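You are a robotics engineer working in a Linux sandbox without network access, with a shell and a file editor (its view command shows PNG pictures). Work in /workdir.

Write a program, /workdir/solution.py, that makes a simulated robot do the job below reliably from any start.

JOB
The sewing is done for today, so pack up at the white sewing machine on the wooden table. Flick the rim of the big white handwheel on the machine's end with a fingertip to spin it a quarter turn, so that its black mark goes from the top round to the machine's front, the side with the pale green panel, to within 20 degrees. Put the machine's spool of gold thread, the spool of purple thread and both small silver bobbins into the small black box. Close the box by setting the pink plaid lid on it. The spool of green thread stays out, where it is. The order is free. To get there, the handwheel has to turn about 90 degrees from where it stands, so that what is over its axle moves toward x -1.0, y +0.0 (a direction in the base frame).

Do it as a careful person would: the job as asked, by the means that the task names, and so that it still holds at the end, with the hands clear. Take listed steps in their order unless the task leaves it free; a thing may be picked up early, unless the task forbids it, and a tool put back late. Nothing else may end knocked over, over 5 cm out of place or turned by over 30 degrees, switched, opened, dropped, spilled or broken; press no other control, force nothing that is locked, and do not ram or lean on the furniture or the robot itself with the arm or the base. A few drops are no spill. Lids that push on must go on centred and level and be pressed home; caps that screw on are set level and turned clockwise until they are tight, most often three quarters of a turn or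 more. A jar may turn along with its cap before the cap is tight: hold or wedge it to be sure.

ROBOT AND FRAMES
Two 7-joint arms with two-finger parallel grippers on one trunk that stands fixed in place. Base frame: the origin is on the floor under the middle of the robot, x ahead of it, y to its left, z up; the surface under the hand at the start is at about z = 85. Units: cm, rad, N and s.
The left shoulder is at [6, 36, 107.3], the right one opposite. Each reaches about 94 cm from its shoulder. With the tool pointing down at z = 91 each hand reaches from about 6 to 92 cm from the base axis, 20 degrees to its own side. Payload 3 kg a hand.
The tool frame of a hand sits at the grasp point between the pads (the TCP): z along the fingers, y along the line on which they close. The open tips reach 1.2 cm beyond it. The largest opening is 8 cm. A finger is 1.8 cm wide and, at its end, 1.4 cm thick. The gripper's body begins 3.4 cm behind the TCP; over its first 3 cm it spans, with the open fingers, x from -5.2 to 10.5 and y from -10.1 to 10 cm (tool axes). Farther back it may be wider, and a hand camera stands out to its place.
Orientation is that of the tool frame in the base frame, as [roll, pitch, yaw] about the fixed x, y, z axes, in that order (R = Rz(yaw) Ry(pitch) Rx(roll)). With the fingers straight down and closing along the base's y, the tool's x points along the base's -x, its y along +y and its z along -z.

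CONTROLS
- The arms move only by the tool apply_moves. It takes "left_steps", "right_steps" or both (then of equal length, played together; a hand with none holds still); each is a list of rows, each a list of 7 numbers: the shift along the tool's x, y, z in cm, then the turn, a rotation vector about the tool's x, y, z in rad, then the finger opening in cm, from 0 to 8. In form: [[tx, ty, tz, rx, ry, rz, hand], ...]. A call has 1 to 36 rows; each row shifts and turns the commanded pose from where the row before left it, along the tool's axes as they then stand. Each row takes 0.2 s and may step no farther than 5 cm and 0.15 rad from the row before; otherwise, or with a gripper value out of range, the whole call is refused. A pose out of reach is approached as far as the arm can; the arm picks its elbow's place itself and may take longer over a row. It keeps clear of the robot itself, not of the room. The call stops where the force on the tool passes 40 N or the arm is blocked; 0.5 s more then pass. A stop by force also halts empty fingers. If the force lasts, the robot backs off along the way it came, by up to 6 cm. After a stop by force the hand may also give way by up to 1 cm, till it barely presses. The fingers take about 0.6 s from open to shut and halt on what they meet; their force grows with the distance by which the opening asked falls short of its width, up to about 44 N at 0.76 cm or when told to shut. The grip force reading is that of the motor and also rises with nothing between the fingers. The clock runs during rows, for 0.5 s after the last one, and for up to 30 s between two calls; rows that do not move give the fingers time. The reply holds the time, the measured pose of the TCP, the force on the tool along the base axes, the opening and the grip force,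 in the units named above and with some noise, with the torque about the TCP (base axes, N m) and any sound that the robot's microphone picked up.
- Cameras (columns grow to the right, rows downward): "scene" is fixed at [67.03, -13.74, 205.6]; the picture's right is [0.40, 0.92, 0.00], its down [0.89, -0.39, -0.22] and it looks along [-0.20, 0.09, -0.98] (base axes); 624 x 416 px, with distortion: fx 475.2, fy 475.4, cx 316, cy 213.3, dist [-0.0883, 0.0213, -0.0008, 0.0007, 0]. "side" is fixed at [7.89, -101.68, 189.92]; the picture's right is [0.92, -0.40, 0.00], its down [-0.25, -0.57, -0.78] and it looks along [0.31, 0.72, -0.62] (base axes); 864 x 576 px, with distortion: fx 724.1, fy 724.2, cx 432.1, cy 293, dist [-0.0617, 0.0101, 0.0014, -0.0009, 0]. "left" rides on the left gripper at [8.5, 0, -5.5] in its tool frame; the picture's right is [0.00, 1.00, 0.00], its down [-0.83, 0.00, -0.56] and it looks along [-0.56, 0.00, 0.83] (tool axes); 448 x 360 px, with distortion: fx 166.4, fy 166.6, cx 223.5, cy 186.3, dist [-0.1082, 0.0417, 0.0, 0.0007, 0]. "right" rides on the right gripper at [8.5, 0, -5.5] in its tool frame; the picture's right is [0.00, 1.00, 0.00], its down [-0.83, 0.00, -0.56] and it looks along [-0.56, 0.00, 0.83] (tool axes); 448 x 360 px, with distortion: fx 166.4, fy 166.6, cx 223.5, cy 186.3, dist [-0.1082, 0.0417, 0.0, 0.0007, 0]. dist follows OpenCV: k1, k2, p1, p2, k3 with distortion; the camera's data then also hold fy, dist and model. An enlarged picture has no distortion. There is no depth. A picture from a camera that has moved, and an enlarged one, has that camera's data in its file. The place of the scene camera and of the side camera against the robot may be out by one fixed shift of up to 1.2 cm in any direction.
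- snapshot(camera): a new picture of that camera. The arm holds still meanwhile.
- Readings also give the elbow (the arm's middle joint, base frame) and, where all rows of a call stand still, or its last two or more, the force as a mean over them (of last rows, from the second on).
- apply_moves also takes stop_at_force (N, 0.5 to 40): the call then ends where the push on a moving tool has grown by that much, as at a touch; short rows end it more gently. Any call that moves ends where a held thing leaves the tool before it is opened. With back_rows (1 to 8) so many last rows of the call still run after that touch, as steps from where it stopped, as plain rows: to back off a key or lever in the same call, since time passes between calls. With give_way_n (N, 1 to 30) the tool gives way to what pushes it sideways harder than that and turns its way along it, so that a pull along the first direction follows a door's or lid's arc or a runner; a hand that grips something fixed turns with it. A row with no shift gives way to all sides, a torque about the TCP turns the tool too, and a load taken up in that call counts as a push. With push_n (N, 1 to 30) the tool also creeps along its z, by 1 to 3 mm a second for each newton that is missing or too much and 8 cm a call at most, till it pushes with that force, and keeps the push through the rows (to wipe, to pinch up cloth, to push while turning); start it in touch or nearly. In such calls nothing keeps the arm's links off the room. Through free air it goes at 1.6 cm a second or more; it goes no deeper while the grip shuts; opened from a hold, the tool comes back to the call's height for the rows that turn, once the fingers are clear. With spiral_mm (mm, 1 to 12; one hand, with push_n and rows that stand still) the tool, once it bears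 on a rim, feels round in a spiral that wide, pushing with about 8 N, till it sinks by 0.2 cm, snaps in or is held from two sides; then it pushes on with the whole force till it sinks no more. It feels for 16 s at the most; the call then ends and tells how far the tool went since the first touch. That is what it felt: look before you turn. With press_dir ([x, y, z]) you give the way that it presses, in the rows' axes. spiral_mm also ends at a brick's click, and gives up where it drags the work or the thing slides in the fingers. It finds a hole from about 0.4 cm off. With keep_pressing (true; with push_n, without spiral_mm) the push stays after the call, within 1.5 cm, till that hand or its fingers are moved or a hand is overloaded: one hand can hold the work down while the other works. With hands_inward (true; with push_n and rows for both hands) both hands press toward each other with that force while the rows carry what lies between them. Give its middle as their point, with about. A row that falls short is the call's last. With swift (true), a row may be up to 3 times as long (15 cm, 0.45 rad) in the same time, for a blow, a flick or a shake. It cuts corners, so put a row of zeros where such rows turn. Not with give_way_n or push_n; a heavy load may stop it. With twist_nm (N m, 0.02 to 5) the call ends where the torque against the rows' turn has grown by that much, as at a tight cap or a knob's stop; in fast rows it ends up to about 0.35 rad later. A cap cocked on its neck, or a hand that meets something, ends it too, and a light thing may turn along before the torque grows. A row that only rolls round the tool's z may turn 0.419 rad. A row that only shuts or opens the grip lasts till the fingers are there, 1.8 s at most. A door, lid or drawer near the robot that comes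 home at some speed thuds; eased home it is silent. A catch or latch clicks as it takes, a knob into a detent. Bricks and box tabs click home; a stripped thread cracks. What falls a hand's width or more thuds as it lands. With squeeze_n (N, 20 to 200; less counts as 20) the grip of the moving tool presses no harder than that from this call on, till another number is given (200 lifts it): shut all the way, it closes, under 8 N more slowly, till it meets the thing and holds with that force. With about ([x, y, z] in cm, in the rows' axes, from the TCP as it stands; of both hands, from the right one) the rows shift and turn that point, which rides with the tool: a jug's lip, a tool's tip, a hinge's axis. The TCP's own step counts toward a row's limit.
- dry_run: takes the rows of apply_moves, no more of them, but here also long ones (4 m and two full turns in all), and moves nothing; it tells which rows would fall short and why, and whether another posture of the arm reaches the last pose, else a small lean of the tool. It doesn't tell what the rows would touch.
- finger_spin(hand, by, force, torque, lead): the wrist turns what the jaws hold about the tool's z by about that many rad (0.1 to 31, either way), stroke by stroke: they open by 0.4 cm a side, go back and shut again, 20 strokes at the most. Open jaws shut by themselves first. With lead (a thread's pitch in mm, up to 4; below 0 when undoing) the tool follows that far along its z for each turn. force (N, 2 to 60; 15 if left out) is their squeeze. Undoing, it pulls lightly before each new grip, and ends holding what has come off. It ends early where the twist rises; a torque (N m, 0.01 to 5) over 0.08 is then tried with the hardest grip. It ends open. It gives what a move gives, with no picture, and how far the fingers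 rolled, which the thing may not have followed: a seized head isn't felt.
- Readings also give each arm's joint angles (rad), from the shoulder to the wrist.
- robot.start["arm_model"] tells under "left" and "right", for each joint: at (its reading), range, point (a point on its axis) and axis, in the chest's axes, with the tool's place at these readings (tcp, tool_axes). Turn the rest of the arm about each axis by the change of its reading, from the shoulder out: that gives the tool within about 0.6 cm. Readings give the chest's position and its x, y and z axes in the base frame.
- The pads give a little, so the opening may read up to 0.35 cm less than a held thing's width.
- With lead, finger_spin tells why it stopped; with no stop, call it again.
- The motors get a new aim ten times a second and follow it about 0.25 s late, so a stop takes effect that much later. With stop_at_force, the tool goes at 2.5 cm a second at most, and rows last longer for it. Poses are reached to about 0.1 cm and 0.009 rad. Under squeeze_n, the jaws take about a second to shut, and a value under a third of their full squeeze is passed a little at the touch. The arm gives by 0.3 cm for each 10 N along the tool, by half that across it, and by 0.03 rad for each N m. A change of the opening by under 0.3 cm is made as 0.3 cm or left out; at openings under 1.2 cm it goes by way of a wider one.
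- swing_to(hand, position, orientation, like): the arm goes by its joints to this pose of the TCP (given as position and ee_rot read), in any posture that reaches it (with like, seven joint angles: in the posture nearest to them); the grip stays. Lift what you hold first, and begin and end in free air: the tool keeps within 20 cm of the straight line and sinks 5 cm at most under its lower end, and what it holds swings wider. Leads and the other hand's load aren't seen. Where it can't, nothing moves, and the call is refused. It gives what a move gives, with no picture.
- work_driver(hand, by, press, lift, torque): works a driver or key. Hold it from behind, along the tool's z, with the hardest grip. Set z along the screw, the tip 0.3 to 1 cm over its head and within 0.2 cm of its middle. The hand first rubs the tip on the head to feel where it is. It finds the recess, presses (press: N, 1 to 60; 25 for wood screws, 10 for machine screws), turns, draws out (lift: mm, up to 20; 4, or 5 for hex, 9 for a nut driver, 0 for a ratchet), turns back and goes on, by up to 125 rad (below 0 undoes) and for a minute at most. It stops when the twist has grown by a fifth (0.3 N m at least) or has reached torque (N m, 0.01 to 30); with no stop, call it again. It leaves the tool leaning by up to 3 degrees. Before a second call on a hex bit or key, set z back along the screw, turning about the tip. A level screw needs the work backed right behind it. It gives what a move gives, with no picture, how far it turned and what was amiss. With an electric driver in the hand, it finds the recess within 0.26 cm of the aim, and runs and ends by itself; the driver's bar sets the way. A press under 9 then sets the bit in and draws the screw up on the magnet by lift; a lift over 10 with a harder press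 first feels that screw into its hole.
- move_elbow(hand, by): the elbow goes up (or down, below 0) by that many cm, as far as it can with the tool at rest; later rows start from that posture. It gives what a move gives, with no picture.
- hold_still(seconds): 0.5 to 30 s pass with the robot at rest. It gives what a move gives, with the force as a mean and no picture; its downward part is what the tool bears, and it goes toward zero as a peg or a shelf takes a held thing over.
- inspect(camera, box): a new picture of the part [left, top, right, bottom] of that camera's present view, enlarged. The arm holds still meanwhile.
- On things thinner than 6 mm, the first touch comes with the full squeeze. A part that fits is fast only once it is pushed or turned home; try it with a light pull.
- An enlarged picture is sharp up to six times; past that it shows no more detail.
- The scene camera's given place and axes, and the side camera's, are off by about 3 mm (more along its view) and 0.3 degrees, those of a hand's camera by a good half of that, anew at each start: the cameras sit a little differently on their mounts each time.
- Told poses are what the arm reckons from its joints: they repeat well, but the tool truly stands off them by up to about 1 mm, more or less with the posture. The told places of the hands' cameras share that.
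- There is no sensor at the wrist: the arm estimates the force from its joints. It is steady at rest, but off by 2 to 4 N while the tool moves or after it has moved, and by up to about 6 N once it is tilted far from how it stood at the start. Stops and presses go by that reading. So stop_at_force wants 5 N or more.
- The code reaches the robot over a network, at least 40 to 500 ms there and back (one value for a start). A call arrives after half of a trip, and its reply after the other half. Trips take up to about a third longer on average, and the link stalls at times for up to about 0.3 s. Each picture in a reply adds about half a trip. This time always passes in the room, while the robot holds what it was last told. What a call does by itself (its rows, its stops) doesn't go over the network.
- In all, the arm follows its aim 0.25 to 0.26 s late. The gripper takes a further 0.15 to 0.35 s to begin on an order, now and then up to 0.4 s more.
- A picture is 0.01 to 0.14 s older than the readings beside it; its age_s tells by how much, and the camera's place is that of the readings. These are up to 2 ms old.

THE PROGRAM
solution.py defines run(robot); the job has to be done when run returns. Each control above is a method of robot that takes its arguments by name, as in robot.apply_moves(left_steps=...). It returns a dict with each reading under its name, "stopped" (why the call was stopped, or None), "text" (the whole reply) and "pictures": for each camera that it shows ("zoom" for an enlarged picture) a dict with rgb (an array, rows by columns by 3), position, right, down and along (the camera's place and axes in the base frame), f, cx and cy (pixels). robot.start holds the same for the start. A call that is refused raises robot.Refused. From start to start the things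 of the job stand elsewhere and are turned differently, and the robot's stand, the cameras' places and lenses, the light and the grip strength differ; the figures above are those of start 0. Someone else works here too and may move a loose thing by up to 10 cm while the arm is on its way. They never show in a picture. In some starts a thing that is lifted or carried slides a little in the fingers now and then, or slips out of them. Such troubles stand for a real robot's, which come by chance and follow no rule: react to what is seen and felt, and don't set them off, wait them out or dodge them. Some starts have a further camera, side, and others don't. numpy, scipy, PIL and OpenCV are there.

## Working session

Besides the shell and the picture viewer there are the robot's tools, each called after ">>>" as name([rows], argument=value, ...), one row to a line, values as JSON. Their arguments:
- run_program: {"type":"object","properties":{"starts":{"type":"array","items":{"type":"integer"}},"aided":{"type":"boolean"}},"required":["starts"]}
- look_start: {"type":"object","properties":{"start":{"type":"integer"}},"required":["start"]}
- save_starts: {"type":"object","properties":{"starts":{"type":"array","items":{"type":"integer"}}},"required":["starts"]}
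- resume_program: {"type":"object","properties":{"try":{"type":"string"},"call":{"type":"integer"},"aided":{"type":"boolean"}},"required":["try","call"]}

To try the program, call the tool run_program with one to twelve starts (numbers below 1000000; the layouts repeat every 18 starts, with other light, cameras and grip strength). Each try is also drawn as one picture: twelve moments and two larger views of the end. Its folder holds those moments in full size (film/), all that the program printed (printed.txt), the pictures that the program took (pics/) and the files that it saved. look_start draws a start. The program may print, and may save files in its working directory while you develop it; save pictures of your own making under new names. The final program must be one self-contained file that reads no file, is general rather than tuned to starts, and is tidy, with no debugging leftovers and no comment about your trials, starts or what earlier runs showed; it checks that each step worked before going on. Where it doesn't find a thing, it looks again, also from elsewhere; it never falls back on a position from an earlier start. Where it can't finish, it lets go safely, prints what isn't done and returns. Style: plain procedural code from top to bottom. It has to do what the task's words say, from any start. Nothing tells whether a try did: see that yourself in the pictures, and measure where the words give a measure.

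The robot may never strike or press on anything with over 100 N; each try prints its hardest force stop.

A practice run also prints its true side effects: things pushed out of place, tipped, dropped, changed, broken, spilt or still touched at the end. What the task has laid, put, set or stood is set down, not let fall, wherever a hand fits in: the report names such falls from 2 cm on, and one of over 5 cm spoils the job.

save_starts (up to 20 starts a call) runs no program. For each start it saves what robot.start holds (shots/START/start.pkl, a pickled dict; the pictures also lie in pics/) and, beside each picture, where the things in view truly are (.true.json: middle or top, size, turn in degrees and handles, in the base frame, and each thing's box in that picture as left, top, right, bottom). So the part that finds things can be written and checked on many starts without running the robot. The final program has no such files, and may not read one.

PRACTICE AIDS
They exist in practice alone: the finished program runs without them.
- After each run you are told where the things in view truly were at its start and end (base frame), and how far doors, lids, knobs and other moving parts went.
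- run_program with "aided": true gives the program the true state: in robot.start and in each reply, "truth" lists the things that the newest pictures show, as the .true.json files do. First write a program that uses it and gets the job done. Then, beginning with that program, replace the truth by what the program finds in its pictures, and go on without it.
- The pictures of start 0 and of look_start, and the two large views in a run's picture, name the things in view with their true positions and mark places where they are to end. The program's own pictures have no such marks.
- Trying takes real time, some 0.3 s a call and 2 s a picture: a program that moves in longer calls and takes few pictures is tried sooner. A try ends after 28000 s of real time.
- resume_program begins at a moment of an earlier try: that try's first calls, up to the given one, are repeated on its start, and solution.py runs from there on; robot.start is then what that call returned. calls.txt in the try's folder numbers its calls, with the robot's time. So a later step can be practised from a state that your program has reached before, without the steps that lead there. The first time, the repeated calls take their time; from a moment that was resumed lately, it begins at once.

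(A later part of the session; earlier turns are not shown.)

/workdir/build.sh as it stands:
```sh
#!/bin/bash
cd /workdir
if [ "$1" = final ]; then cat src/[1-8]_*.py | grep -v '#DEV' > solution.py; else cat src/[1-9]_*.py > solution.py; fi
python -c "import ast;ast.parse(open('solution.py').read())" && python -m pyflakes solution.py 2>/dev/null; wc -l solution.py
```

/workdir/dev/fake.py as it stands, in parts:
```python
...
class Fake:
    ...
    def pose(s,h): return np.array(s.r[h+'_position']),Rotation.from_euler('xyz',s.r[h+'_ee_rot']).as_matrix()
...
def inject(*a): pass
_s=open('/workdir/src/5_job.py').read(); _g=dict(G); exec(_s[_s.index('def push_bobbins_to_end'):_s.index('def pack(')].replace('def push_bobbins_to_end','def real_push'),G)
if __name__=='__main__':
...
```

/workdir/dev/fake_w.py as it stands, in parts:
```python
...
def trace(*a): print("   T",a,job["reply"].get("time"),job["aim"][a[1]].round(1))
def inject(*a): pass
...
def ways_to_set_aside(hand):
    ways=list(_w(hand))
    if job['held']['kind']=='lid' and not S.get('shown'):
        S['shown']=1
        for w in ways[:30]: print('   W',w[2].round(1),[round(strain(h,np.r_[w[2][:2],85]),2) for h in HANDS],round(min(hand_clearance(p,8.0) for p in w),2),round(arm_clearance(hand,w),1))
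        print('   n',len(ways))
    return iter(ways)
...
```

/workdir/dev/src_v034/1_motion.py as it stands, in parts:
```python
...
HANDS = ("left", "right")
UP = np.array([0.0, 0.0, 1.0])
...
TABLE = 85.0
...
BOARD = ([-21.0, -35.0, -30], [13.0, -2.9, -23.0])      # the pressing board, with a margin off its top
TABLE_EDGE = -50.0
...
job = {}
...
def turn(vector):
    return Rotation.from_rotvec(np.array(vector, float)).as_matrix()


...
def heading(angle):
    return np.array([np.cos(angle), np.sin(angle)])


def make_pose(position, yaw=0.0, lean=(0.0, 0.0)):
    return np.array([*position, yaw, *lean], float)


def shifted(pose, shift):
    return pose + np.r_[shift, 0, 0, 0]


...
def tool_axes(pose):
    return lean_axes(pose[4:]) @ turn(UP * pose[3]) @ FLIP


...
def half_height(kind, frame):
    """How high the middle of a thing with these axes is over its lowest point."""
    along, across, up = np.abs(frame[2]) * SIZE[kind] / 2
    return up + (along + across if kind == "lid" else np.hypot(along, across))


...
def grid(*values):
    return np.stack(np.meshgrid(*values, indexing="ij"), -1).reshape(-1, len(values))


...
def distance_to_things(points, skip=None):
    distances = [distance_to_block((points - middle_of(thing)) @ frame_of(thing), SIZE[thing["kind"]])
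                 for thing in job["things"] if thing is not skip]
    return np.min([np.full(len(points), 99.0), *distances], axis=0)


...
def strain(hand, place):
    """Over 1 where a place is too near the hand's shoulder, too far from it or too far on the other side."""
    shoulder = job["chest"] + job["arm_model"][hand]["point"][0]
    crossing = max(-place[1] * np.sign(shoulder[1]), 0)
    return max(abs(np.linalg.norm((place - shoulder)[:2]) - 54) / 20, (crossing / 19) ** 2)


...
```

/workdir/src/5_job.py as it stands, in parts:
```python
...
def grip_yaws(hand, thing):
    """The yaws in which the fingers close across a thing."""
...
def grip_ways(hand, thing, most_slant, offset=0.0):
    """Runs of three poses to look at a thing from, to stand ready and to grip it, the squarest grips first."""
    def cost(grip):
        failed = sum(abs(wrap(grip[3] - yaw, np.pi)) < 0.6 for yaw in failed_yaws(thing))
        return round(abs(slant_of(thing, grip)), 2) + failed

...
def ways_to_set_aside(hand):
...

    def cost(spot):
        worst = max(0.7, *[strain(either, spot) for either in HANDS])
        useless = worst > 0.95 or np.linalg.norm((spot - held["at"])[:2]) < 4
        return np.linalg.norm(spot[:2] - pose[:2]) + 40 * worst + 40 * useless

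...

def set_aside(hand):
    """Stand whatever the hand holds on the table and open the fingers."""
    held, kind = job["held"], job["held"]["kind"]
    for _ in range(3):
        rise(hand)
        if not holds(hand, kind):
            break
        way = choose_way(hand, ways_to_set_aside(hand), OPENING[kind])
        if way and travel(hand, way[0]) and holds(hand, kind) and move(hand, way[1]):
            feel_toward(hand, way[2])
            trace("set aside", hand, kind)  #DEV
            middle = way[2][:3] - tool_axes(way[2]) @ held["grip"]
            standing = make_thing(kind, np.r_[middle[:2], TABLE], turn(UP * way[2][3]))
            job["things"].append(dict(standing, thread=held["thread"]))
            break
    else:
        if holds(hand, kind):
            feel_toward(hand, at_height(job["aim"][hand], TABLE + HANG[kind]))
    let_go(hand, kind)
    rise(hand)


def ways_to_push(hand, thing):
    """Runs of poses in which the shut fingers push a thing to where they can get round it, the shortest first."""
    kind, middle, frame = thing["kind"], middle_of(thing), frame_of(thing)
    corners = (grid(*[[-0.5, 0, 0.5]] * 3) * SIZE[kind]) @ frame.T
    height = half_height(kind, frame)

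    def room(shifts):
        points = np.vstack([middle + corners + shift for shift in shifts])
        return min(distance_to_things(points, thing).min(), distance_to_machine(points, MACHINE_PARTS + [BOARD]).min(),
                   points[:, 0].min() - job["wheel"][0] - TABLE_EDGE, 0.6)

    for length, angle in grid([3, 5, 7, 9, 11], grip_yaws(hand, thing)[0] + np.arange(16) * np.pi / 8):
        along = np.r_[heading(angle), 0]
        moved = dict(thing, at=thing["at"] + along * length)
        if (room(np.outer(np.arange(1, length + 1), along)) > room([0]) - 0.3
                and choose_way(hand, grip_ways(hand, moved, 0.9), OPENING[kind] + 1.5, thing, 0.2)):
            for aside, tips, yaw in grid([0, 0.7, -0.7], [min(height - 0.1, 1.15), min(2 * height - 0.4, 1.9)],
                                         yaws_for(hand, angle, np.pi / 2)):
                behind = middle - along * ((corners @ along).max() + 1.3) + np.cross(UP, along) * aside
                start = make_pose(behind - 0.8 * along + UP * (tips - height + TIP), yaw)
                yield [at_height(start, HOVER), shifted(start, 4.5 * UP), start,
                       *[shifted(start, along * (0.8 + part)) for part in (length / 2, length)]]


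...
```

```bash
cd /workdir; cat dev/g.py | head -20; grep -n "_w" dev/fake_w.py | head; timeout 500 python dev/fake_w.py 57 58 v 2>&1 | cut -c1-200 | grep -v "T (" | head -60
```

```text
# harness on the current src
import pickle,glob,sys,time,os,collections
import numpy as np
np.set_printoptions(suppress=True,precision=2,linewidth=200)
G=globals()
for f in sorted(glob.glob('/workdir/src/[1-8]_*.py')): exec(compile(''.join(l if '#DEV' not in l else '\n' for l in open(f)),f,'exec'),G)
NAMES={'black pin box':'box','plaid box lid':'lid','bobbin':'bobbin','gold topstitching thread':'gold','thread spool':'purple'}
def shape_of(k): return 'spool' if k in('gold','purple','green') else k
def gains(d):
    for h in HANDS:
        if 'gains' not in d['lens'][h]:
            g=np.median(cv2.imread(f"/workdir/runs/{d['name']}/pics/000_{h}.png")[-25:-3,150:-150,::-1],axis=(0,1)); d['lens'][h]['gains']=g.min()/g
        if os.environ.get('NOWB'): d['lens'][h]['gains']=np.ones(3)
def runs(pat='*'):
    for f in sorted(glob.glob(f'/workdir/runs/{pat}/log.pkl')):
        d=pickle.load(open(f,'rb')); d['name']=f.split('/')[-2]; gains(d); job['wheel']=np.array(d['wheel']); yield d
def truth(l,kind=None):
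    return [dict(kind=NAMES[t['name']],at=np.array([*t['centre'][:2],t['foot_top_z'][0]]),centre=np.array(t['centre']),yaw=np.radians(t['yaw']),tilt=t['tilt'],raw=t) for t in l['truth'] or [] if t['name'] in NAMES and kind in (None,NAMES[t['name']],shape_of(NAMES[t['name']]))]
def draw(pic,o,place,frame,im=None,col=(0,255,0)):
    if im is None: im=(pic['rgb'][:,:,::-1]*255).astype(np.uint8).copy()
50:                    S['slips']-=1; release(1); s.r['stopped']='the held thing left the tool'; s.r[h+'_grip_width']=row[6]; return s.r
51:            elif not any(row[:6]) and row[6]<s.r[h+'_grip_width']:
57:            held=S['held']; s.r[h+'_grip_width']=SIZE[held[1]['kind']][1]-0.1 if held and held[0]==h else row[6]
81:def see_wheel(): S['w']+=1; return 0.0 if S['w']==1 else 1.57
111:_w=ways_to_set_aside
113:    ways=list(_w(hand))
        W [35.8  9.  87.3 -0.3  0.   0. ] [np.float64(0.69), np.float64(0.22)] 0.5 16.1
        W [37.8 12.  87.3 -0.3  0.   0. ] [np.float64(0.71), np.float64(0.4)] 2.66 14.3
        W [33.8  9.  87.3 -0.3  0.   0. ] [np.float64(0.76), np.float64(0.22)] 1.0 18.1
        W [37.8  9.  87.3 -0.3  0.   0. ] [np.float64(0.61), np.float64(0.22)] 0.58 14.1
        W [39.8 15.  87.3 -0.3  0.   0. ] [np.float64(0.71), np.float64(0.62)] 5.7 13.1
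        W [35.8 12.  87.3 -0.3  0.   0. ] [np.float64(0.79), np.float64(0.4)] 2.79 16.3
        W [39.8 12.  87.3 -0.3  0.   0. ] [np.float64(0.63), np.float64(0.4)] 3.19 12.3
        W [29.8  6.  87.3 -0.3  0.   0. ] [np.float64(0.78), np.float64(0.29)] 1.51 22.1
        W [31.8  9.  87.3 -0.3  0.   0. ] [np.float64(0.83), np.float64(0.22)] 1.79 20.1
        W [37.8 15.  87.3 -0.3  0.   0. ] [np.float64(0.79), np.float64(0.62)] 5.56 15.0
        W [33.8 12.  87.3 -0.3  0.   0. ] [np.float64(0.86), np.float64(0.4)] 3.62 18.3
        W [41.8 15.  87.3 -0.3  0.   0. ] [np.float64(0.62), np.float64(0.62)] 5.7 11.2
        W [39.8  9.  87.3 -0.3  0.   0. ] [np.float64(0.54), np.float64(0.22)] 0.75 12.1
        W [41.8 12.  87.3 -0.3  0.   0. ] [np.float64(0.54), np.float64(0.4)] 3.72 10.4
        W [29.8  9.  87.3 -0.3  0.   0. ] [np.float64(0.9), np.float64(0.22)] 2.71 22.1
        W [35.8 15.  87.3 -0.3  0.   0. ] [np.float64(0.88), np.float64(0.62)] 5.63 16.9
        W [31.8 12.  87.3 -0.3  0.   0. ] [np.float64(0.94), np.float64(0.4)] 4.46 20.3
        W [41.8  9.  87.3 -0.3  0.   0. ] [np.float64(0.46), np.float64(0.22)] 0.99 10.1
        W [37.8 18.  87.3 -0.3  0.   0. ] [np.float64(0.87), np.float64(0.9)] 5.7 15.8
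        W [39.8 18.  87.3 -0.3  0.   0. ] [np.float64(0.78), np.float64(0.9)] 5.7 13.9
        W [41.8 18.  87.3 -0.3  0.   0. ] [np.float64(0.7), np.float64(0.9)] 5.7 11.9
        W [33.8 15.  87.3 -0.3  0.   0. ] [np.float64(0.96), np.float64(0.62)] 5.7 18.8
        W [29.8 12.  87.3 -0.3  0.   0. ] [np.float64(1.01), np.float64(0.4)] 5.3 22.3
        W [31.8 15.  87.3 -0.3  0.   0. ] [np.float64(1.04), np.float64(0.62)] 5.7 20.8
        W [35.8 18.  87.3 -0.3  0.   0. ] [np.float64(0.96), np.float64(0.9)] 5.7 17.7
        W [29.8 15.  87.3 -0.3  0.   0. ] [np.float64(1.11), np.float64(0.62)] 5.7 22.7
        W [33.8 18.  87.3 -0.3  0.   0. ] [np.float64(1.04), np.float64(0.9)] 5.7 19.5
        W [31.8 18.  87.3 -0.3  0.   0. ] [np.float64(1.13), np.float64(0.9)] 5.7 21.2
        W [29.8 18.  87.3 -0.3  0.   0. ] [np.float64(1.21), np.float64(0.9)] 5.7 22.9
        W [31.8 21.  87.3 -0.3  0.   0. ] [np.float64(1.21), np.float64(1.22)] 5.7 21.2
        n 57
        MOVE FAILED right 103 [-3.   1.3  2.7] [37.8 12.  96.3 -0.3  0.   0. ] elbow [0. 0. 0.] 
        TRAVEL FAILED right [37.8 12.  96.3 -0.3  0.   0. ] False
        MOVE FAILED right 122 [-0.  0.  0.] [36.9 -6.6 94.3  2.  -0.1  0. ] elbow [0. 0. 0.] 
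     Not done: the lid onto the box.
     W [ 69.   -3.1 109. ] [('box', [36.0, -6.3, 87.6], 2.01, [0.0, 0.0]), ('lid', [35.7, -21.0, 86.2], -1.13, [0.0, 0.0]), ('green', [35.0, -35.1, 87.1], 0.0, [0.0, 0.0])]
```

```bash
cd /workdir; sed -i "s/if job\['held'\]\['kind'\]=='lid' and not S.get('shown'):/if job['held']['kind']=='lid' and job['aim'][hand][1]<-15 and not S.get('shown'):/; s/ways\[:30\]/ways[:60]/; s/\[round(strain(h,np.r_\[w\[2\]\[:2\],85\]),2) for h in HANDS\]/np.array([strain(h,np.r_[w[2][:2],85]) for h in HANDS])/" dev/fake_w.py; timeout 500 python dev/fake_w.py 57 58 v 2>&1 | cut -c1-200 | grep -v "T (" | head -70
```

```text
        MOVE FAILED right 103 [-3.   1.3  2.7] [37.8 12.  96.3 -0.3  0.   0. ] elbow [0. 0. 0.] 
        TRAVEL FAILED right [37.8 12.  96.3 -0.3  0.   0. ] False
        MOVE FAILED right 122 [-0.  0.  0.] [36.9 -6.6 94.3  2.  -0.1  0. ] elbow [0. 0. 0.] 
        W [35.8  9.  87.3 -1.1  0.   0. ] [0.69 0.22] 4.38 -99.0
        W [37.8  9.  87.3 -1.1  0.   0. ] [0.61 0.22] 3.58 -99.0
        W [39.8  9.  87.3 -1.1  0.   0. ] [0.54 0.22] 3.56 -99.0
        W [41.8  9.  87.3 -1.1  0.   0. ] [0.46 0.22] 4.23 -99.0
        W [29.8  6.  87.3 -1.1  0.   0. ] [0.78 0.29] 4.2 -99.0
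        W [33.8  9.  87.3 -1.1  0.   0. ] [0.76 0.22] 5.22 -99.0
        W [39.8 12.  87.3 -1.1  0.   0. ] [0.63 0.4 ] 5.7 -99.0
        W [37.8 12.  87.3 -1.1  0.   0. ] [0.71 0.4 ] 5.7 -99.0
        W [41.8 12.  87.3 -1.1  0.   0. ] [0.54 0.4 ] 5.7 -99.0
        W [31.8  9.  87.3 -1.1  0.   0. ] [0.83 0.22] 5.7 -99.0
        W [35.8 12.  87.3 -1.1  0.   0. ] [0.79 0.4 ] 5.7 -99.0
        W [41.8 15.  87.3 -1.1  0.   0. ] [0.62 0.62] 5.7 -99.0
        W [39.8 15.  87.3 -1.1  0.   0. ] [0.71 0.62] 5.7 -99.0
        W [29.8  9.  87.3 -1.1  0.   0. ] [0.9  0.22] 5.7 -99.0
        W [33.8 12.  87.3 -1.1  0.   0. ] [0.86 0.4 ] 5.7 -99.0
        W [37.8 15.  87.3 -1.1  0.   0. ] [0.79 0.62] 5.7 -99.0
        W [31.8 12.  87.3 -1.1  0.   0. ] [0.94 0.4 ] 5.7 -99.0
        W [35.8 15.  87.3 -1.1  0.   0. ] [0.88 0.62] 5.7 -99.0
        W [37.8 18.  87.3 -1.1  0.   0. ] [0.87 0.9 ] 5.7 -99.0
        W [39.8 18.  87.3 -1.1  0.   0. ] [0.78 0.9 ] 5.7 -99.0
        W [41.8 18.  87.3 -1.1  0.   0. ] [0.7 0.9] 5.7 -99.0
        W [ 35.8 -21.   87.3  -1.1   0.    0. ] [1.22 1.03] 1.62 25.7
        W [ 33.8 -21.   87.3  -1.1   0.    0. ] [1.22 1.12] 3.2 -99.0
        W [ 37.8 -21.   87.3  -1.1   0.    0. ] [1.22 0.94] 1.1 24.1
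        W [ 31.8 -21.   87.3  -1.1   0.    0. ] [1.22 1.21] 4.58 -99.0
        W [ 39.8 -21.   87.3  -1.1   0.    0. ] [1.22 0.85] 1.1 22.7
        W [ 41.8 -21.   87.3  -1.1   0.    0. ] [1.22 0.76] 0.96 21.3
        W [ 29.8 -21.   87.3  -1.1   0.    0. ] [1.22 1.29] 3.74 -99.0
        W [ 35.8 -24.   87.3  -1.1   0.    0. ] [1.6  1.09] 2.9 -99.0
        W [ 33.8 -24.   87.3  -1.1   0.    0. ] [1.6  1.19] 3.95 -99.0
        W [ 37.8 -24.   87.3  -1.1   0.    0. ] [1.6 1. ] 2.29 26.2
        W [ 31.8 -24.   87.3  -1.1   0.    0. ] [1.6  1.28] 4.77 -99.0
        W [ 39.8 -24.   87.3  -1.1   0.    0. ] [1.6  0.91] 2.96 24.8
        W [ 29.8 -24.   87.3  -1.1   0.    0. ] [1.6  1.37] 5.57 -99.0
        W [ 41.8 -24.   87.3  -1.1   0.    0. ] [1.6  0.81] 0.96 23.5
        W [29.8 12.  87.3 -1.1  0.   0. ] [1.01 0.4 ] 5.7 -99.0
        W [33.8 15.  87.3 -1.1  0.   0. ] [0.96 0.62] 5.7 -99.0
        W [35.8 18.  87.3 -1.1  0.   0. ] [0.96 0.9 ] 5.7 -99.0
        W [31.8 15.  87.3 -1.1  0.   0. ] [1.04 0.62] 5.7 -99.0
        W [33.8 18.  87.3 -1.1  0.   0. ] [1.04 0.9 ] 5.7 -99.0
        W [29.8 15.  87.3 -1.1  0.   0. ] [1.11 0.62] 5.7 -99.0
        W [31.8 18.  87.3 -1.1  0.   0. ] [1.13 0.9 ] 5.7 -99.0
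        W [29.8 18.  87.3 -1.1  0.   0. ] [1.21 0.9 ] 5.7 -99.0
        W [35.8 21.  87.3 -1.1  0.   0. ] [1.03 1.22] 5.7 -99.0
        W [33.8 21.  87.3 -1.1  0.   0. ] [1.12 1.22] 5.7 -99.0
        W [37.8 21.  87.3 -1.1  0.   0. ] [0.94 1.22] 5.7 -99.0
        W [31.8 21.  87.3 -1.1  0.   0. ] [1.21 1.22] 5.7 -99.0
        W [39.8 21.  87.3 -1.1  0.   0. ] [0.85 1.22] 5.7 -99.0
        W [41.8 21.  87.3 -1.1  0.   0. ] [0.76 1.22] 5.2 -99.0
        W [29.8 21.  87.3 -1.1  0.   0. ] [1.29 1.22] 5.7 -99.0
        W [35.8 24.  87.3 -1.1  0.   0. ] [1.09 1.6 ] 5.7 -99.0
        W [33.8 24.  87.3 -1.1  0.   0. ] [1.19 1.6 ] 5.7 -99.0
        W [37.8 24.  87.3 -1.1  0.   0. ] [1.  1.6] 5.7 -99.0
        W [31.8 24.  87.3 -1.1  0.   0. ] [1.28 1.6 ] 5.7 -99.0
        W [39.8 24.  87.3 -1.1  0.   0. ] [0.91 1.6 ] 5.7 -99.0
        W [29.8 24.  87.3 -1.1  0.   0. ] [1.37 1.6 ] 5.7 -99.0
        W [41.8 24.  87.3 -1.1  0.   0. ] [0.81 1.6 ] 5.17 -99.0
        n 57
     Not done: the lid onto the box.
     W [ 69.   -3.1 109. ] [('box', [36.0, -6.3, 87.6], 2.01, [0.0, 0.0]), ('lid', [35.7, -21.0, 86.2], -1.13, [0.0, 0.0]), ('green', [35.0, -35.1, 87.1], 0.0, [0.0, 0.0])]
```

```bash
cd /workdir; python - <<'EOF'
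p='src/5_job.py'
s=open(p).read()
a=s.index('    def cost(spot):\n        worst')
b=s.index('def set_aside(hand):')
new='''    def cost(option):
        spot, twist = option
        worst = max(0.7, *[strain(either, spot) for either in HANDS])
        useless = worst > 0.95 or np.linalg.norm((spot - held["at"])[:2]) < 4
        return np.linalg.norm(spot[:2] - pose[:2]) + 40 * worst + 60 * useless + 30 * abs(twist)

    ahead = job["wheel"][0] + np.arange(TABLE_EDGE + 6 + half, BOARD[0][0] - half, 2)
    spots = grid(ahead, np.arange(-24, 25, 3), [TABLE])
    spots = spots[distance_to_things(spots + UP) > half + 4.5]
    options = sorted(((spot, twist) for spot in spots for twist in (0, 0.8, -0.8)), key=cost)
    for lean in dict.fromkeys(np.clip(held["slant"], -0.7, [0.6, 0.5, 0.4, 0.3, 0])):
        height = half_height(held["kind"], turn([0, held["slant"] - lean, 0]))
        for spot, twist in options:
            end = make_pose(spot + UP * height, pose[3] + twist, lean * heading(pose[3] + twist))
            end = shifted(end, tool_axes(end) @ held["grip"])
            yield [shifted(end, UP * 9), shifted(end, UP * 2.5), end]


'''
s=s[:a]+new+s[b:]
open(p,'w').write(s)
EOF
sed -n '/^def ways_to_set_aside/,/^def set_aside/p' src/5_job.py
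export OMP_NUM_THREADS=1 OPENBLAS_NUM_THREADS=1
timeout 500 python dev/fake.py 57 58 | cut -c1-220
(python dev/fake.py 0 45 > v/fake2a.txt 2>&1 &) ; (python dev/fake.py 45 90 > v/fake2b.txt 2>&1 &) ; sleep 420; cat v/fake2a.txt v/fake2b.txt | cut -c1-200
```

```text
def ways_to_set_aside(hand):
    """Runs of three poses that stand the held thing on a free spot which both hands reach, as upright as can be."""
    held, pose = job["held"], job["aim"][hand]
    half = SIZE[held["kind"]][0] / 2

    def cost(option):
        spot, twist = option
        worst = max(0.7, *[strain(either, spot) for either in HANDS])
        useless = worst > 0.95 or np.linalg.norm((spot - held["at"])[:2]) < 4
        return np.linalg.norm(spot[:2] - pose[:2]) + 40 * worst + 60 * useless + 30 * abs(twist)

    ahead = job["wheel"][0] + np.arange(TABLE_EDGE + 6 + half, BOARD[0][0] - half, 2)
    spots = grid(ahead, np.arange(-24, 25, 3), [TABLE])
    spots = spots[distance_to_things(spots + UP) > half + 4.5]
    options = sorted(((spot, twist) for spot in spots for twist in (0, 0.8, -0.8)), key=cost)
    for lean in dict.fromkeys(np.clip(held["slant"], -0.7, [0.6, 0.5, 0.4, 0.3, 0])):
        height = half_height(held["kind"], turn([0, held["slant"] - lean, 0]))
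        for spot, twist in options:
            end = make_pose(spot + UP * height, pose[3] + twist, lean * heading(pose[3] + twist))
            end = shifted(end, tool_axes(end) @ held["grip"])
            yield [shifted(end, UP * 9), shifted(end, UP * 2.5), end]


def set_aside(hand):
57 OK  165 14s {'moved lid gap 2.4': 1, 'slip lid  gap 6.7': 1, 'slip lid  gap 2.7': 1} {'TRAVEL FAILED': 1}
0 OK  179 59s {'moved bobbin gap 5.5': 1, 'slip spool  gap 5.9': 1, 'slip spool tipped gap 5.3': 1} {}
1 OK  199 79s {'moved bobbin gap 3.1': 1, 'slip bobbin  gap 0.6': 1, 'slip spool tipped gap 4.9': 1} {'TRAVEL FAILED': 2}
2 OK  195 60s {'moved bobbin gap 6.1': 1, 'slip bobbin tipped gap 0.5': 1, 'slip bobbin  gap 1.9': 1} {'TRAVEL FAILED': 2}
3 OK  163 24s {'moved bobbin gap 5.0': 1, 'slip bobbin  gap 2.3': 1, 'slip lid  gap 0.1': 1, 'ik': 51, 'swing': 1} {'SWING right': 1}
4 OK  203 53s {'moved bobbin gap 7.2': 1, 'slip spool tipped gap 6.3': 1, 'slip spool  gap 3.9': 1} {'TRAVEL FAILED': 1}
5 OK  184 45s {'moved bobbin gap 4.5': 1, 'slip bobbin  gap 5.9': 1, 'slip bobbin tipped gap 2.3': 1, 'ik': 28, 'swing': 1} {'TRAVEL FAILED': 1, 'SWING left': 1}
6 OK  180 28s {'moved bobbin gap 7.4': 1, 'slip bobbin  gap 8.7': 1, 'slip bobbin  gap 12.1': 1} {'TRAVEL FAILED': 1}
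7 OK  182 60s {'moved bobbin gap 9.9': 1, 'slip bobbin tipped gap 4.6': 1, 'slip bobbin  gap 6.6': 1, 'ik': 45, 'swing': 1} {'TRAVEL FAILED': 2, 'SWING right': 1}
45 OK  167 45s {'moved box gap 6.7': 1, 'slip bobbin  gap 2.6': 1, 'slip spool tipped gap 0.6': 1} {'TRAVEL FAILED': 2, 'spot spool': 1}
46 OK  177 60s {'slip bobbin tipped gap 0.6': 1, 'moved box gap 6.0': 1, 'slip bobbin  gap 2.7': 1} {'TRAVEL FAILED': 1}
47 OK  163 37s {'moved box gap 1.6': 1, 'slip bobbin  gap 1.2': 1, 'slip spool  gap 9.0': 1} {'TRAVEL FAILED': 1}
48 FAIL 233 101s {'slip bobbin tipped gap 0.3': 1, 'moved box gap 5.1': 1, 'ik': 2, 'slip spool tipped gap 1.1': 1} {'TRAVEL FAILED': 2, 'no way': 24}
        MOVE FAILED left 37 [10.  11.1 -0. ] [ 24.6 -15.9 103.   -2.    0.    0. ] elbow [0. 0. 0.] 
        TRAVEL FAILED left [ 24.6 -15.9 103.   -2.    0.    0. ] False
        MOVE FAILED right 96 [-1.5 -5.8  1.1] [ 42.3 -15.   97.9  -0.8   0.1  -0.1] elbow [0. 0. 0.] 
        TRAVEL FAILED right [ 42.3 -15.   97.9  -0.8   0.1  -0.1] False
        no way to reach spool [ 38.44 -22.02  86.3 ]
     Not done: the gold and the purple spool into the box; the lid onto the box.
     W [ 69.    6.9 109. ] [('box', [29.8, -14.4, 87.6], -0.38, [0.0, 0.0]), ('purple', [36.7, -20.8, 86.3], 0.0, [1.3, -0.9]), ('lid', [27.8, 4.1, 86.2], 0.12, [0.0, 0.0]), ('green', [35.0, -25.1, 87
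49 OK  155 44s {'slip bobbin  gap 4.8': 1, 'slip bobbin tipped gap 5.2': 1, 'moved box gap 4.6': 1} {'TRAVEL FAILED': 1}
50 OK  174 31s {'moved box gap 2.6': 1, 'slip bobbin  gap 4.6': 1, 'slip lid  gap 2.9': 1, 'ik': 49, 'swing': 1} {'TRAVEL FAILED': 1, 'SWING right': 1}
51 OK  170 39s {'moved box gap 7.9': 1, 'slip spool  gap 1.8': 1, 'slip spool tipped gap 5.2': 1, 'ik': 36, 'swing': 1} {'SWING right': 1}
52 OK  196 48s {'slip bobbin tipped gap 5.4': 1, 'moved box gap 6.3': 1, 'slip bobbin tipped gap 0.3': 1, 'ik': 32, 'swing': 1} {'TRAVEL FAILED': 1, 'SWING right': 1}
```

```bash
cd /workdir; while pgrep -f "dev/fake.py" >/dev/null; do sleep 10; done; cat v/fake2a.txt v/fake2b.txt | grep -c "OK "; cat v/fake2a.txt v/fake2b.txt | grep -A9 "FAIL " | grep -v " OK " | cut -c1-280
```

```text
Still running in the background as job /tmp/bash_jobs.1000/e24fcf580caf (pid 8276).
```

```bash
cd /workdir; pgrep -af "dev/fake.py" | cut -c1-150; cat v/fake2a.txt v/fake2b.txt | grep -c "OK "; tail -qn1 v/fake2a.txt v/fake2b.txt | cut -c1-100; cat v/fake2a.txt v/fake2b.txt | grep -A9 "^[0-9]* FAIL " | grep -v " OK " | cut -c1-300
```

```text
82
43 OK  175 57s {'slip bobbin tipped gap 4.1': 1, 'moved box gap 4.5': 1, 'slip bobbin  gap 2.4': 1, 
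87 OK  175 44s {'moved bobbin gap 8.2': 1, 'slip bobbin  gap 0.3': 1, 'slip bobbin  gap 5.7': 1} {'T
12 FAIL 228 161s {'moved bobbin gap 1.9': 1, 'slip spool tipped gap 4.7': 1, 'slip spool tipped gap 1.4': 1} {'TRAVEL FAILED': 6, 'no way': 24}
        MOVE FAILED left 71 [13.7  0.7 -0. ] [ 24.5 -15.9 103.   -2.    0.    0. ] elbow [0. 0. 0.] 
        TRAVEL FAILED left [ 24.5 -15.9 103.   -2.    0.    0. ] False
        MOVE FAILED left 87 [21.6  7.8 28.7] [46.3  6.  97.9 -1.6  0.  -0.2] elbow [0. 0. 0.] 
        TRAVEL FAILED left [46.3  6.  97.9 -1.6  0.  -0.2] False
        TRAVEL FAILED left [ 37.7 -22.4  99.   -1.6  -0.    0.5] True
        no way to reach spool [56.53 13.63 86.3 ]
     Not done: the gold and the purple spool into the box; the lid onto the box.
     W [ 69.    6.9 109. ] [('box', [27.2, -9.4, 87.6], -0.38, [0.0, 0.0]), ('gold', [56.7, 11.5, 86.3], 0.0, [-0.1, 1.6]), ('lid', [27.8, 4.1, 86.2], 0.12, [0.0, 0.0]), ('green', [35.0, -25.1, 87.1], 0.0, [0.0, 0.0])]
--
29 FAIL 204 124s {'moved spool gap 5.1': 1, 'slip spool tipped gap 1.5': 1} {'TRAVEL FAILED': 1, 'no way': 23}
        MOVE FAILED left 101 [18.9  2.8 25.6] [51.3 12.  97.8 -0.8  0.2 -0.2] elbow [0. 0. 0.] 
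        TRAVEL FAILED left [51.3 12.  97.8 -0.8  0.2 -0.2] False
        no way to reach spool [61.32 16.66 86.3 ]
     Not done: the gold and the purple spool into the box; the lid onto the box.
     W [ 74.    6.9 109. ] [('box', [40.3, -8.8, 87.6], -1.26, [0.0, 0.0]), ('gold', [61.5, 18.8, 86.3], 0.0, [-0.1, -1.6]), ('lid', [27.2, 2.1, 86.2], 0.16, [0.0, 0.0]), ('green', [40.0, -25.1, 87.1], 0.0, [0.0, 0.0])]
--
48 FAIL 233 101s {'slip bobbin tipped gap 0.3': 1, 'moved box gap 5.1': 1, 'ik': 2, 'slip spool tipped gap 1.1': 1} {'TRAVEL FAILED': 2, 'no way': 24}
        MOVE FAILED left 37 [10.  11.1 -0. ] [ 24.6 -15.9 103.   -2.    0.    0. ] elbow [0. 0. 0.] 
        TRAVEL FAILED left [ 24.6 -15.9 103.   -2.    0.    0. ] False
        MOVE FAILED right 96 [-1.5 -5.8  1.1] [ 42.3 -15.   97.9  -0.8   0.1  -0.1] elbow [0. 0. 0.] 
        TRAVEL FAILED right [ 42.3 -15.   97.9  -0.8   0.1  -0.1] False
        no way to reach spool [ 38.44 -22.02  86.3 ]
     Not done: the gold and the purple spool into the box; the lid onto the box.
     W [ 69.    6.9 109. ] [('box', [29.8, -14.4, 87.6], -0.38, [0.0, 0.0]), ('purple', [36.7, -20.8, 86.3], 0.0, [1.3, -0.9]), ('lid', [27.8, 4.1, 86.2], 0.12, [0.0, 0.0]), ('green', [35.0, -25.1, 87.1], 0.0, [0.0, 0.0])]
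--
64 FAIL 221 199s {'slip spool  gap 2.9': 1, 'slip spool tipped gap 0.7': 1} {'TRAVEL FAILED': 2, 'no way': 24}
        MOVE FAILED right 81 [ 0.8 -7.8  0. ] [ 43.5   2.2 103.    1.3   0.    0. ] elbow [0. 0. 0.] 
        TRAVEL FAILED right [ 43.5   2.2 103.    1.3   0.    0. ] False
        MOVE FAILED left 98 [ 9.4  2.2 19.8] [51.3 12.  97.8 -0.8  0.2 -0.2] elbow [0. 0. 0.] 
        TRAVEL FAILED left [51.3 12.  97.8 -0.8  0.2 -0.2] False
        no way to reach spool [60.39 14.   86.3 ]
     Not done: the gold and the purple spool into the box; the lid onto the box.
     W [ 74.    6.9 109. ] [('box', [42.0, -4.6, 87.6], 2.91, [0.0, 0.0]), ('gold', [61.4, 15.9, 86.3], 0.0, [-0.7, -1.4]), ('lid', [40.0, 21.1, 86.2], 3.0, [0.0, 0.0]), ('green', [40.0, -25.1, 87.1], 0.0, [0.0, 0.0])]
--
82 FAIL 222 171s {'moved bobbin gap 7.2': 1, 'slip spool tipped gap 1.5': 1} {'no way': 24}
        MOVE FAILED left 114 [-0. -0. -0.] [43.1 -3.7 95.9 -1.8  0.   0. ] elbow [0. 0. 0.] 
        no way to reach spool [43.21  1.49 86.3 ]
     Not done: the gold and the purple spool into the box; the lid onto the box.
     W [ 74.    6.9 109. ] [('box', [42.0, -4.6, 87.6], 2.91, [0.0, 0.0]), ('gold', [41.3, 2.3, 86.3], 0.0, [1.4, -0.6]), ('lid', [40.0, 21.1, 86.2], 3.0, [0.0, 0.0]), ('green', [40.0, -25.1, 87.1], 0.0, [0.0, 0.0])]
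```

```bash
cd /workdir; sleep 60; cat v/fake2a.txt v/fake2b.txt | grep -c "^[0-9]* OK "; cat v/fake2a.txt v/fake2b.txt | grep -c "^[0-9]* FAIL "; python - <<'EOF'
p='src/5_job.py'
s=open(p).read()
old='''    for length, angle in grid([3, 5, 7, 9, 11], grip_yaws(hand, thing)[0] + np.arange(16) * np.pi / 8):
'''
new='''    angles = grip_yaws(hand, thing)[0] + np.arange(16) * np.pi / 8
    for most_slant, length, angle in grid([0.9, np.pi], [3, 5, 7, 9, 11], angles):
'''
assert old in s
s=s.replace(old,new)
old='grip_ways(hand, moved, 0.9)'
assert old in s
s=s.replace(old,'grip_ways(hand, moved, most_slant)')
open(p,'w').write(s)
EOF
export OMP_NUM_THREADS=1 OPENBLAS_NUM_THREADS=1
for s in 48 82; do timeout 500 python dev/fake.py $s $((s+1)) > v/f_$s.txt 2>&1 & done; wait; cat v/f_48.txt v/f_82.txt | cut -c1-280
```

```text
85
5
48 OK  214 57s {'slip bobbin tipped gap 0.3': 1, 'moved box gap 5.1': 1, 'ik': 44, 'slip spool tipped gap 1.1': 1, 'swing': 1} {'TRAVEL FAILED': 2, 'SWING left': 1}
82 OK  204 64s {'moved bobbin gap 7.2': 1, 'slip spool tipped gap 1.5': 1, 'slip lid  gap 0.2': 1} {}
```

```bash
cd /workdir; ./build.sh final; diff dev/final_v034.py solution.py; grep -c "DEV\|trace(\|inject(\|truth\|open(" solution.py; awk 'length>120' solution.py | wc -l; cp solution.py dev/final_v035.py
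```

```text
1479 solution.py
1103a1104,1110
> 
>     def cost(option):
>         spot, twist = option
>         worst = max(0.7, *[strain(either, spot) for either in HANDS])
>         useless = worst > 0.95 or np.linalg.norm((spot - held["at"])[:2]) < 4
>         return np.linalg.norm(spot[:2] - pose[:2]) + 40 * worst + 60 * useless + 30 * abs(twist)
> 
1106,1107c1113,1114
<     spots = sorted(spots[distance_to_things(spots + UP) > half + 4.5], key=lambda spot: (
<         np.linalg.norm(spot[:2] - pose[:2]) + 40 * max(0.7, *[strain(either, spot) for either in HANDS])))
---
>     spots = spots[distance_to_things(spots + UP) > half + 4.5]
>     options = sorted(((spot, twist) for spot in spots for twist in (0, 0.8, -0.8)), key=cost)
1110,1111c1117,1118
<         for spot in spots:
<             end = make_pose(spot + UP * height, pose[3], lean * heading(pose[3]))
---
>         for spot, twist in options:
>             end = make_pose(spot + UP * height, pose[3] + twist, lean * heading(pose[3] + twist))
1148c1155,1156
<     for length, angle in grid([3, 5, 7, 9, 11], grip_yaws(hand, thing)[0] + np.arange(8) * np.pi / 4):
---
>     angles = grip_yaws(hand, thing)[0] + np.arange(16) * np.pi / 8
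>     for most_slant, length, angle in grid([0.9, np.pi], [3, 5, 7, 9, 11], angles):
1152c1160
<                 and choose_way(hand, grip_ways(hand, moved, 0.9), OPENING[kind] + 1.5, thing, 0.2)):
---
>                 and choose_way(hand, grip_ways(hand, moved, most_slant), OPENING[kind] + 1.5, thing, 0.2)):
0
0
```

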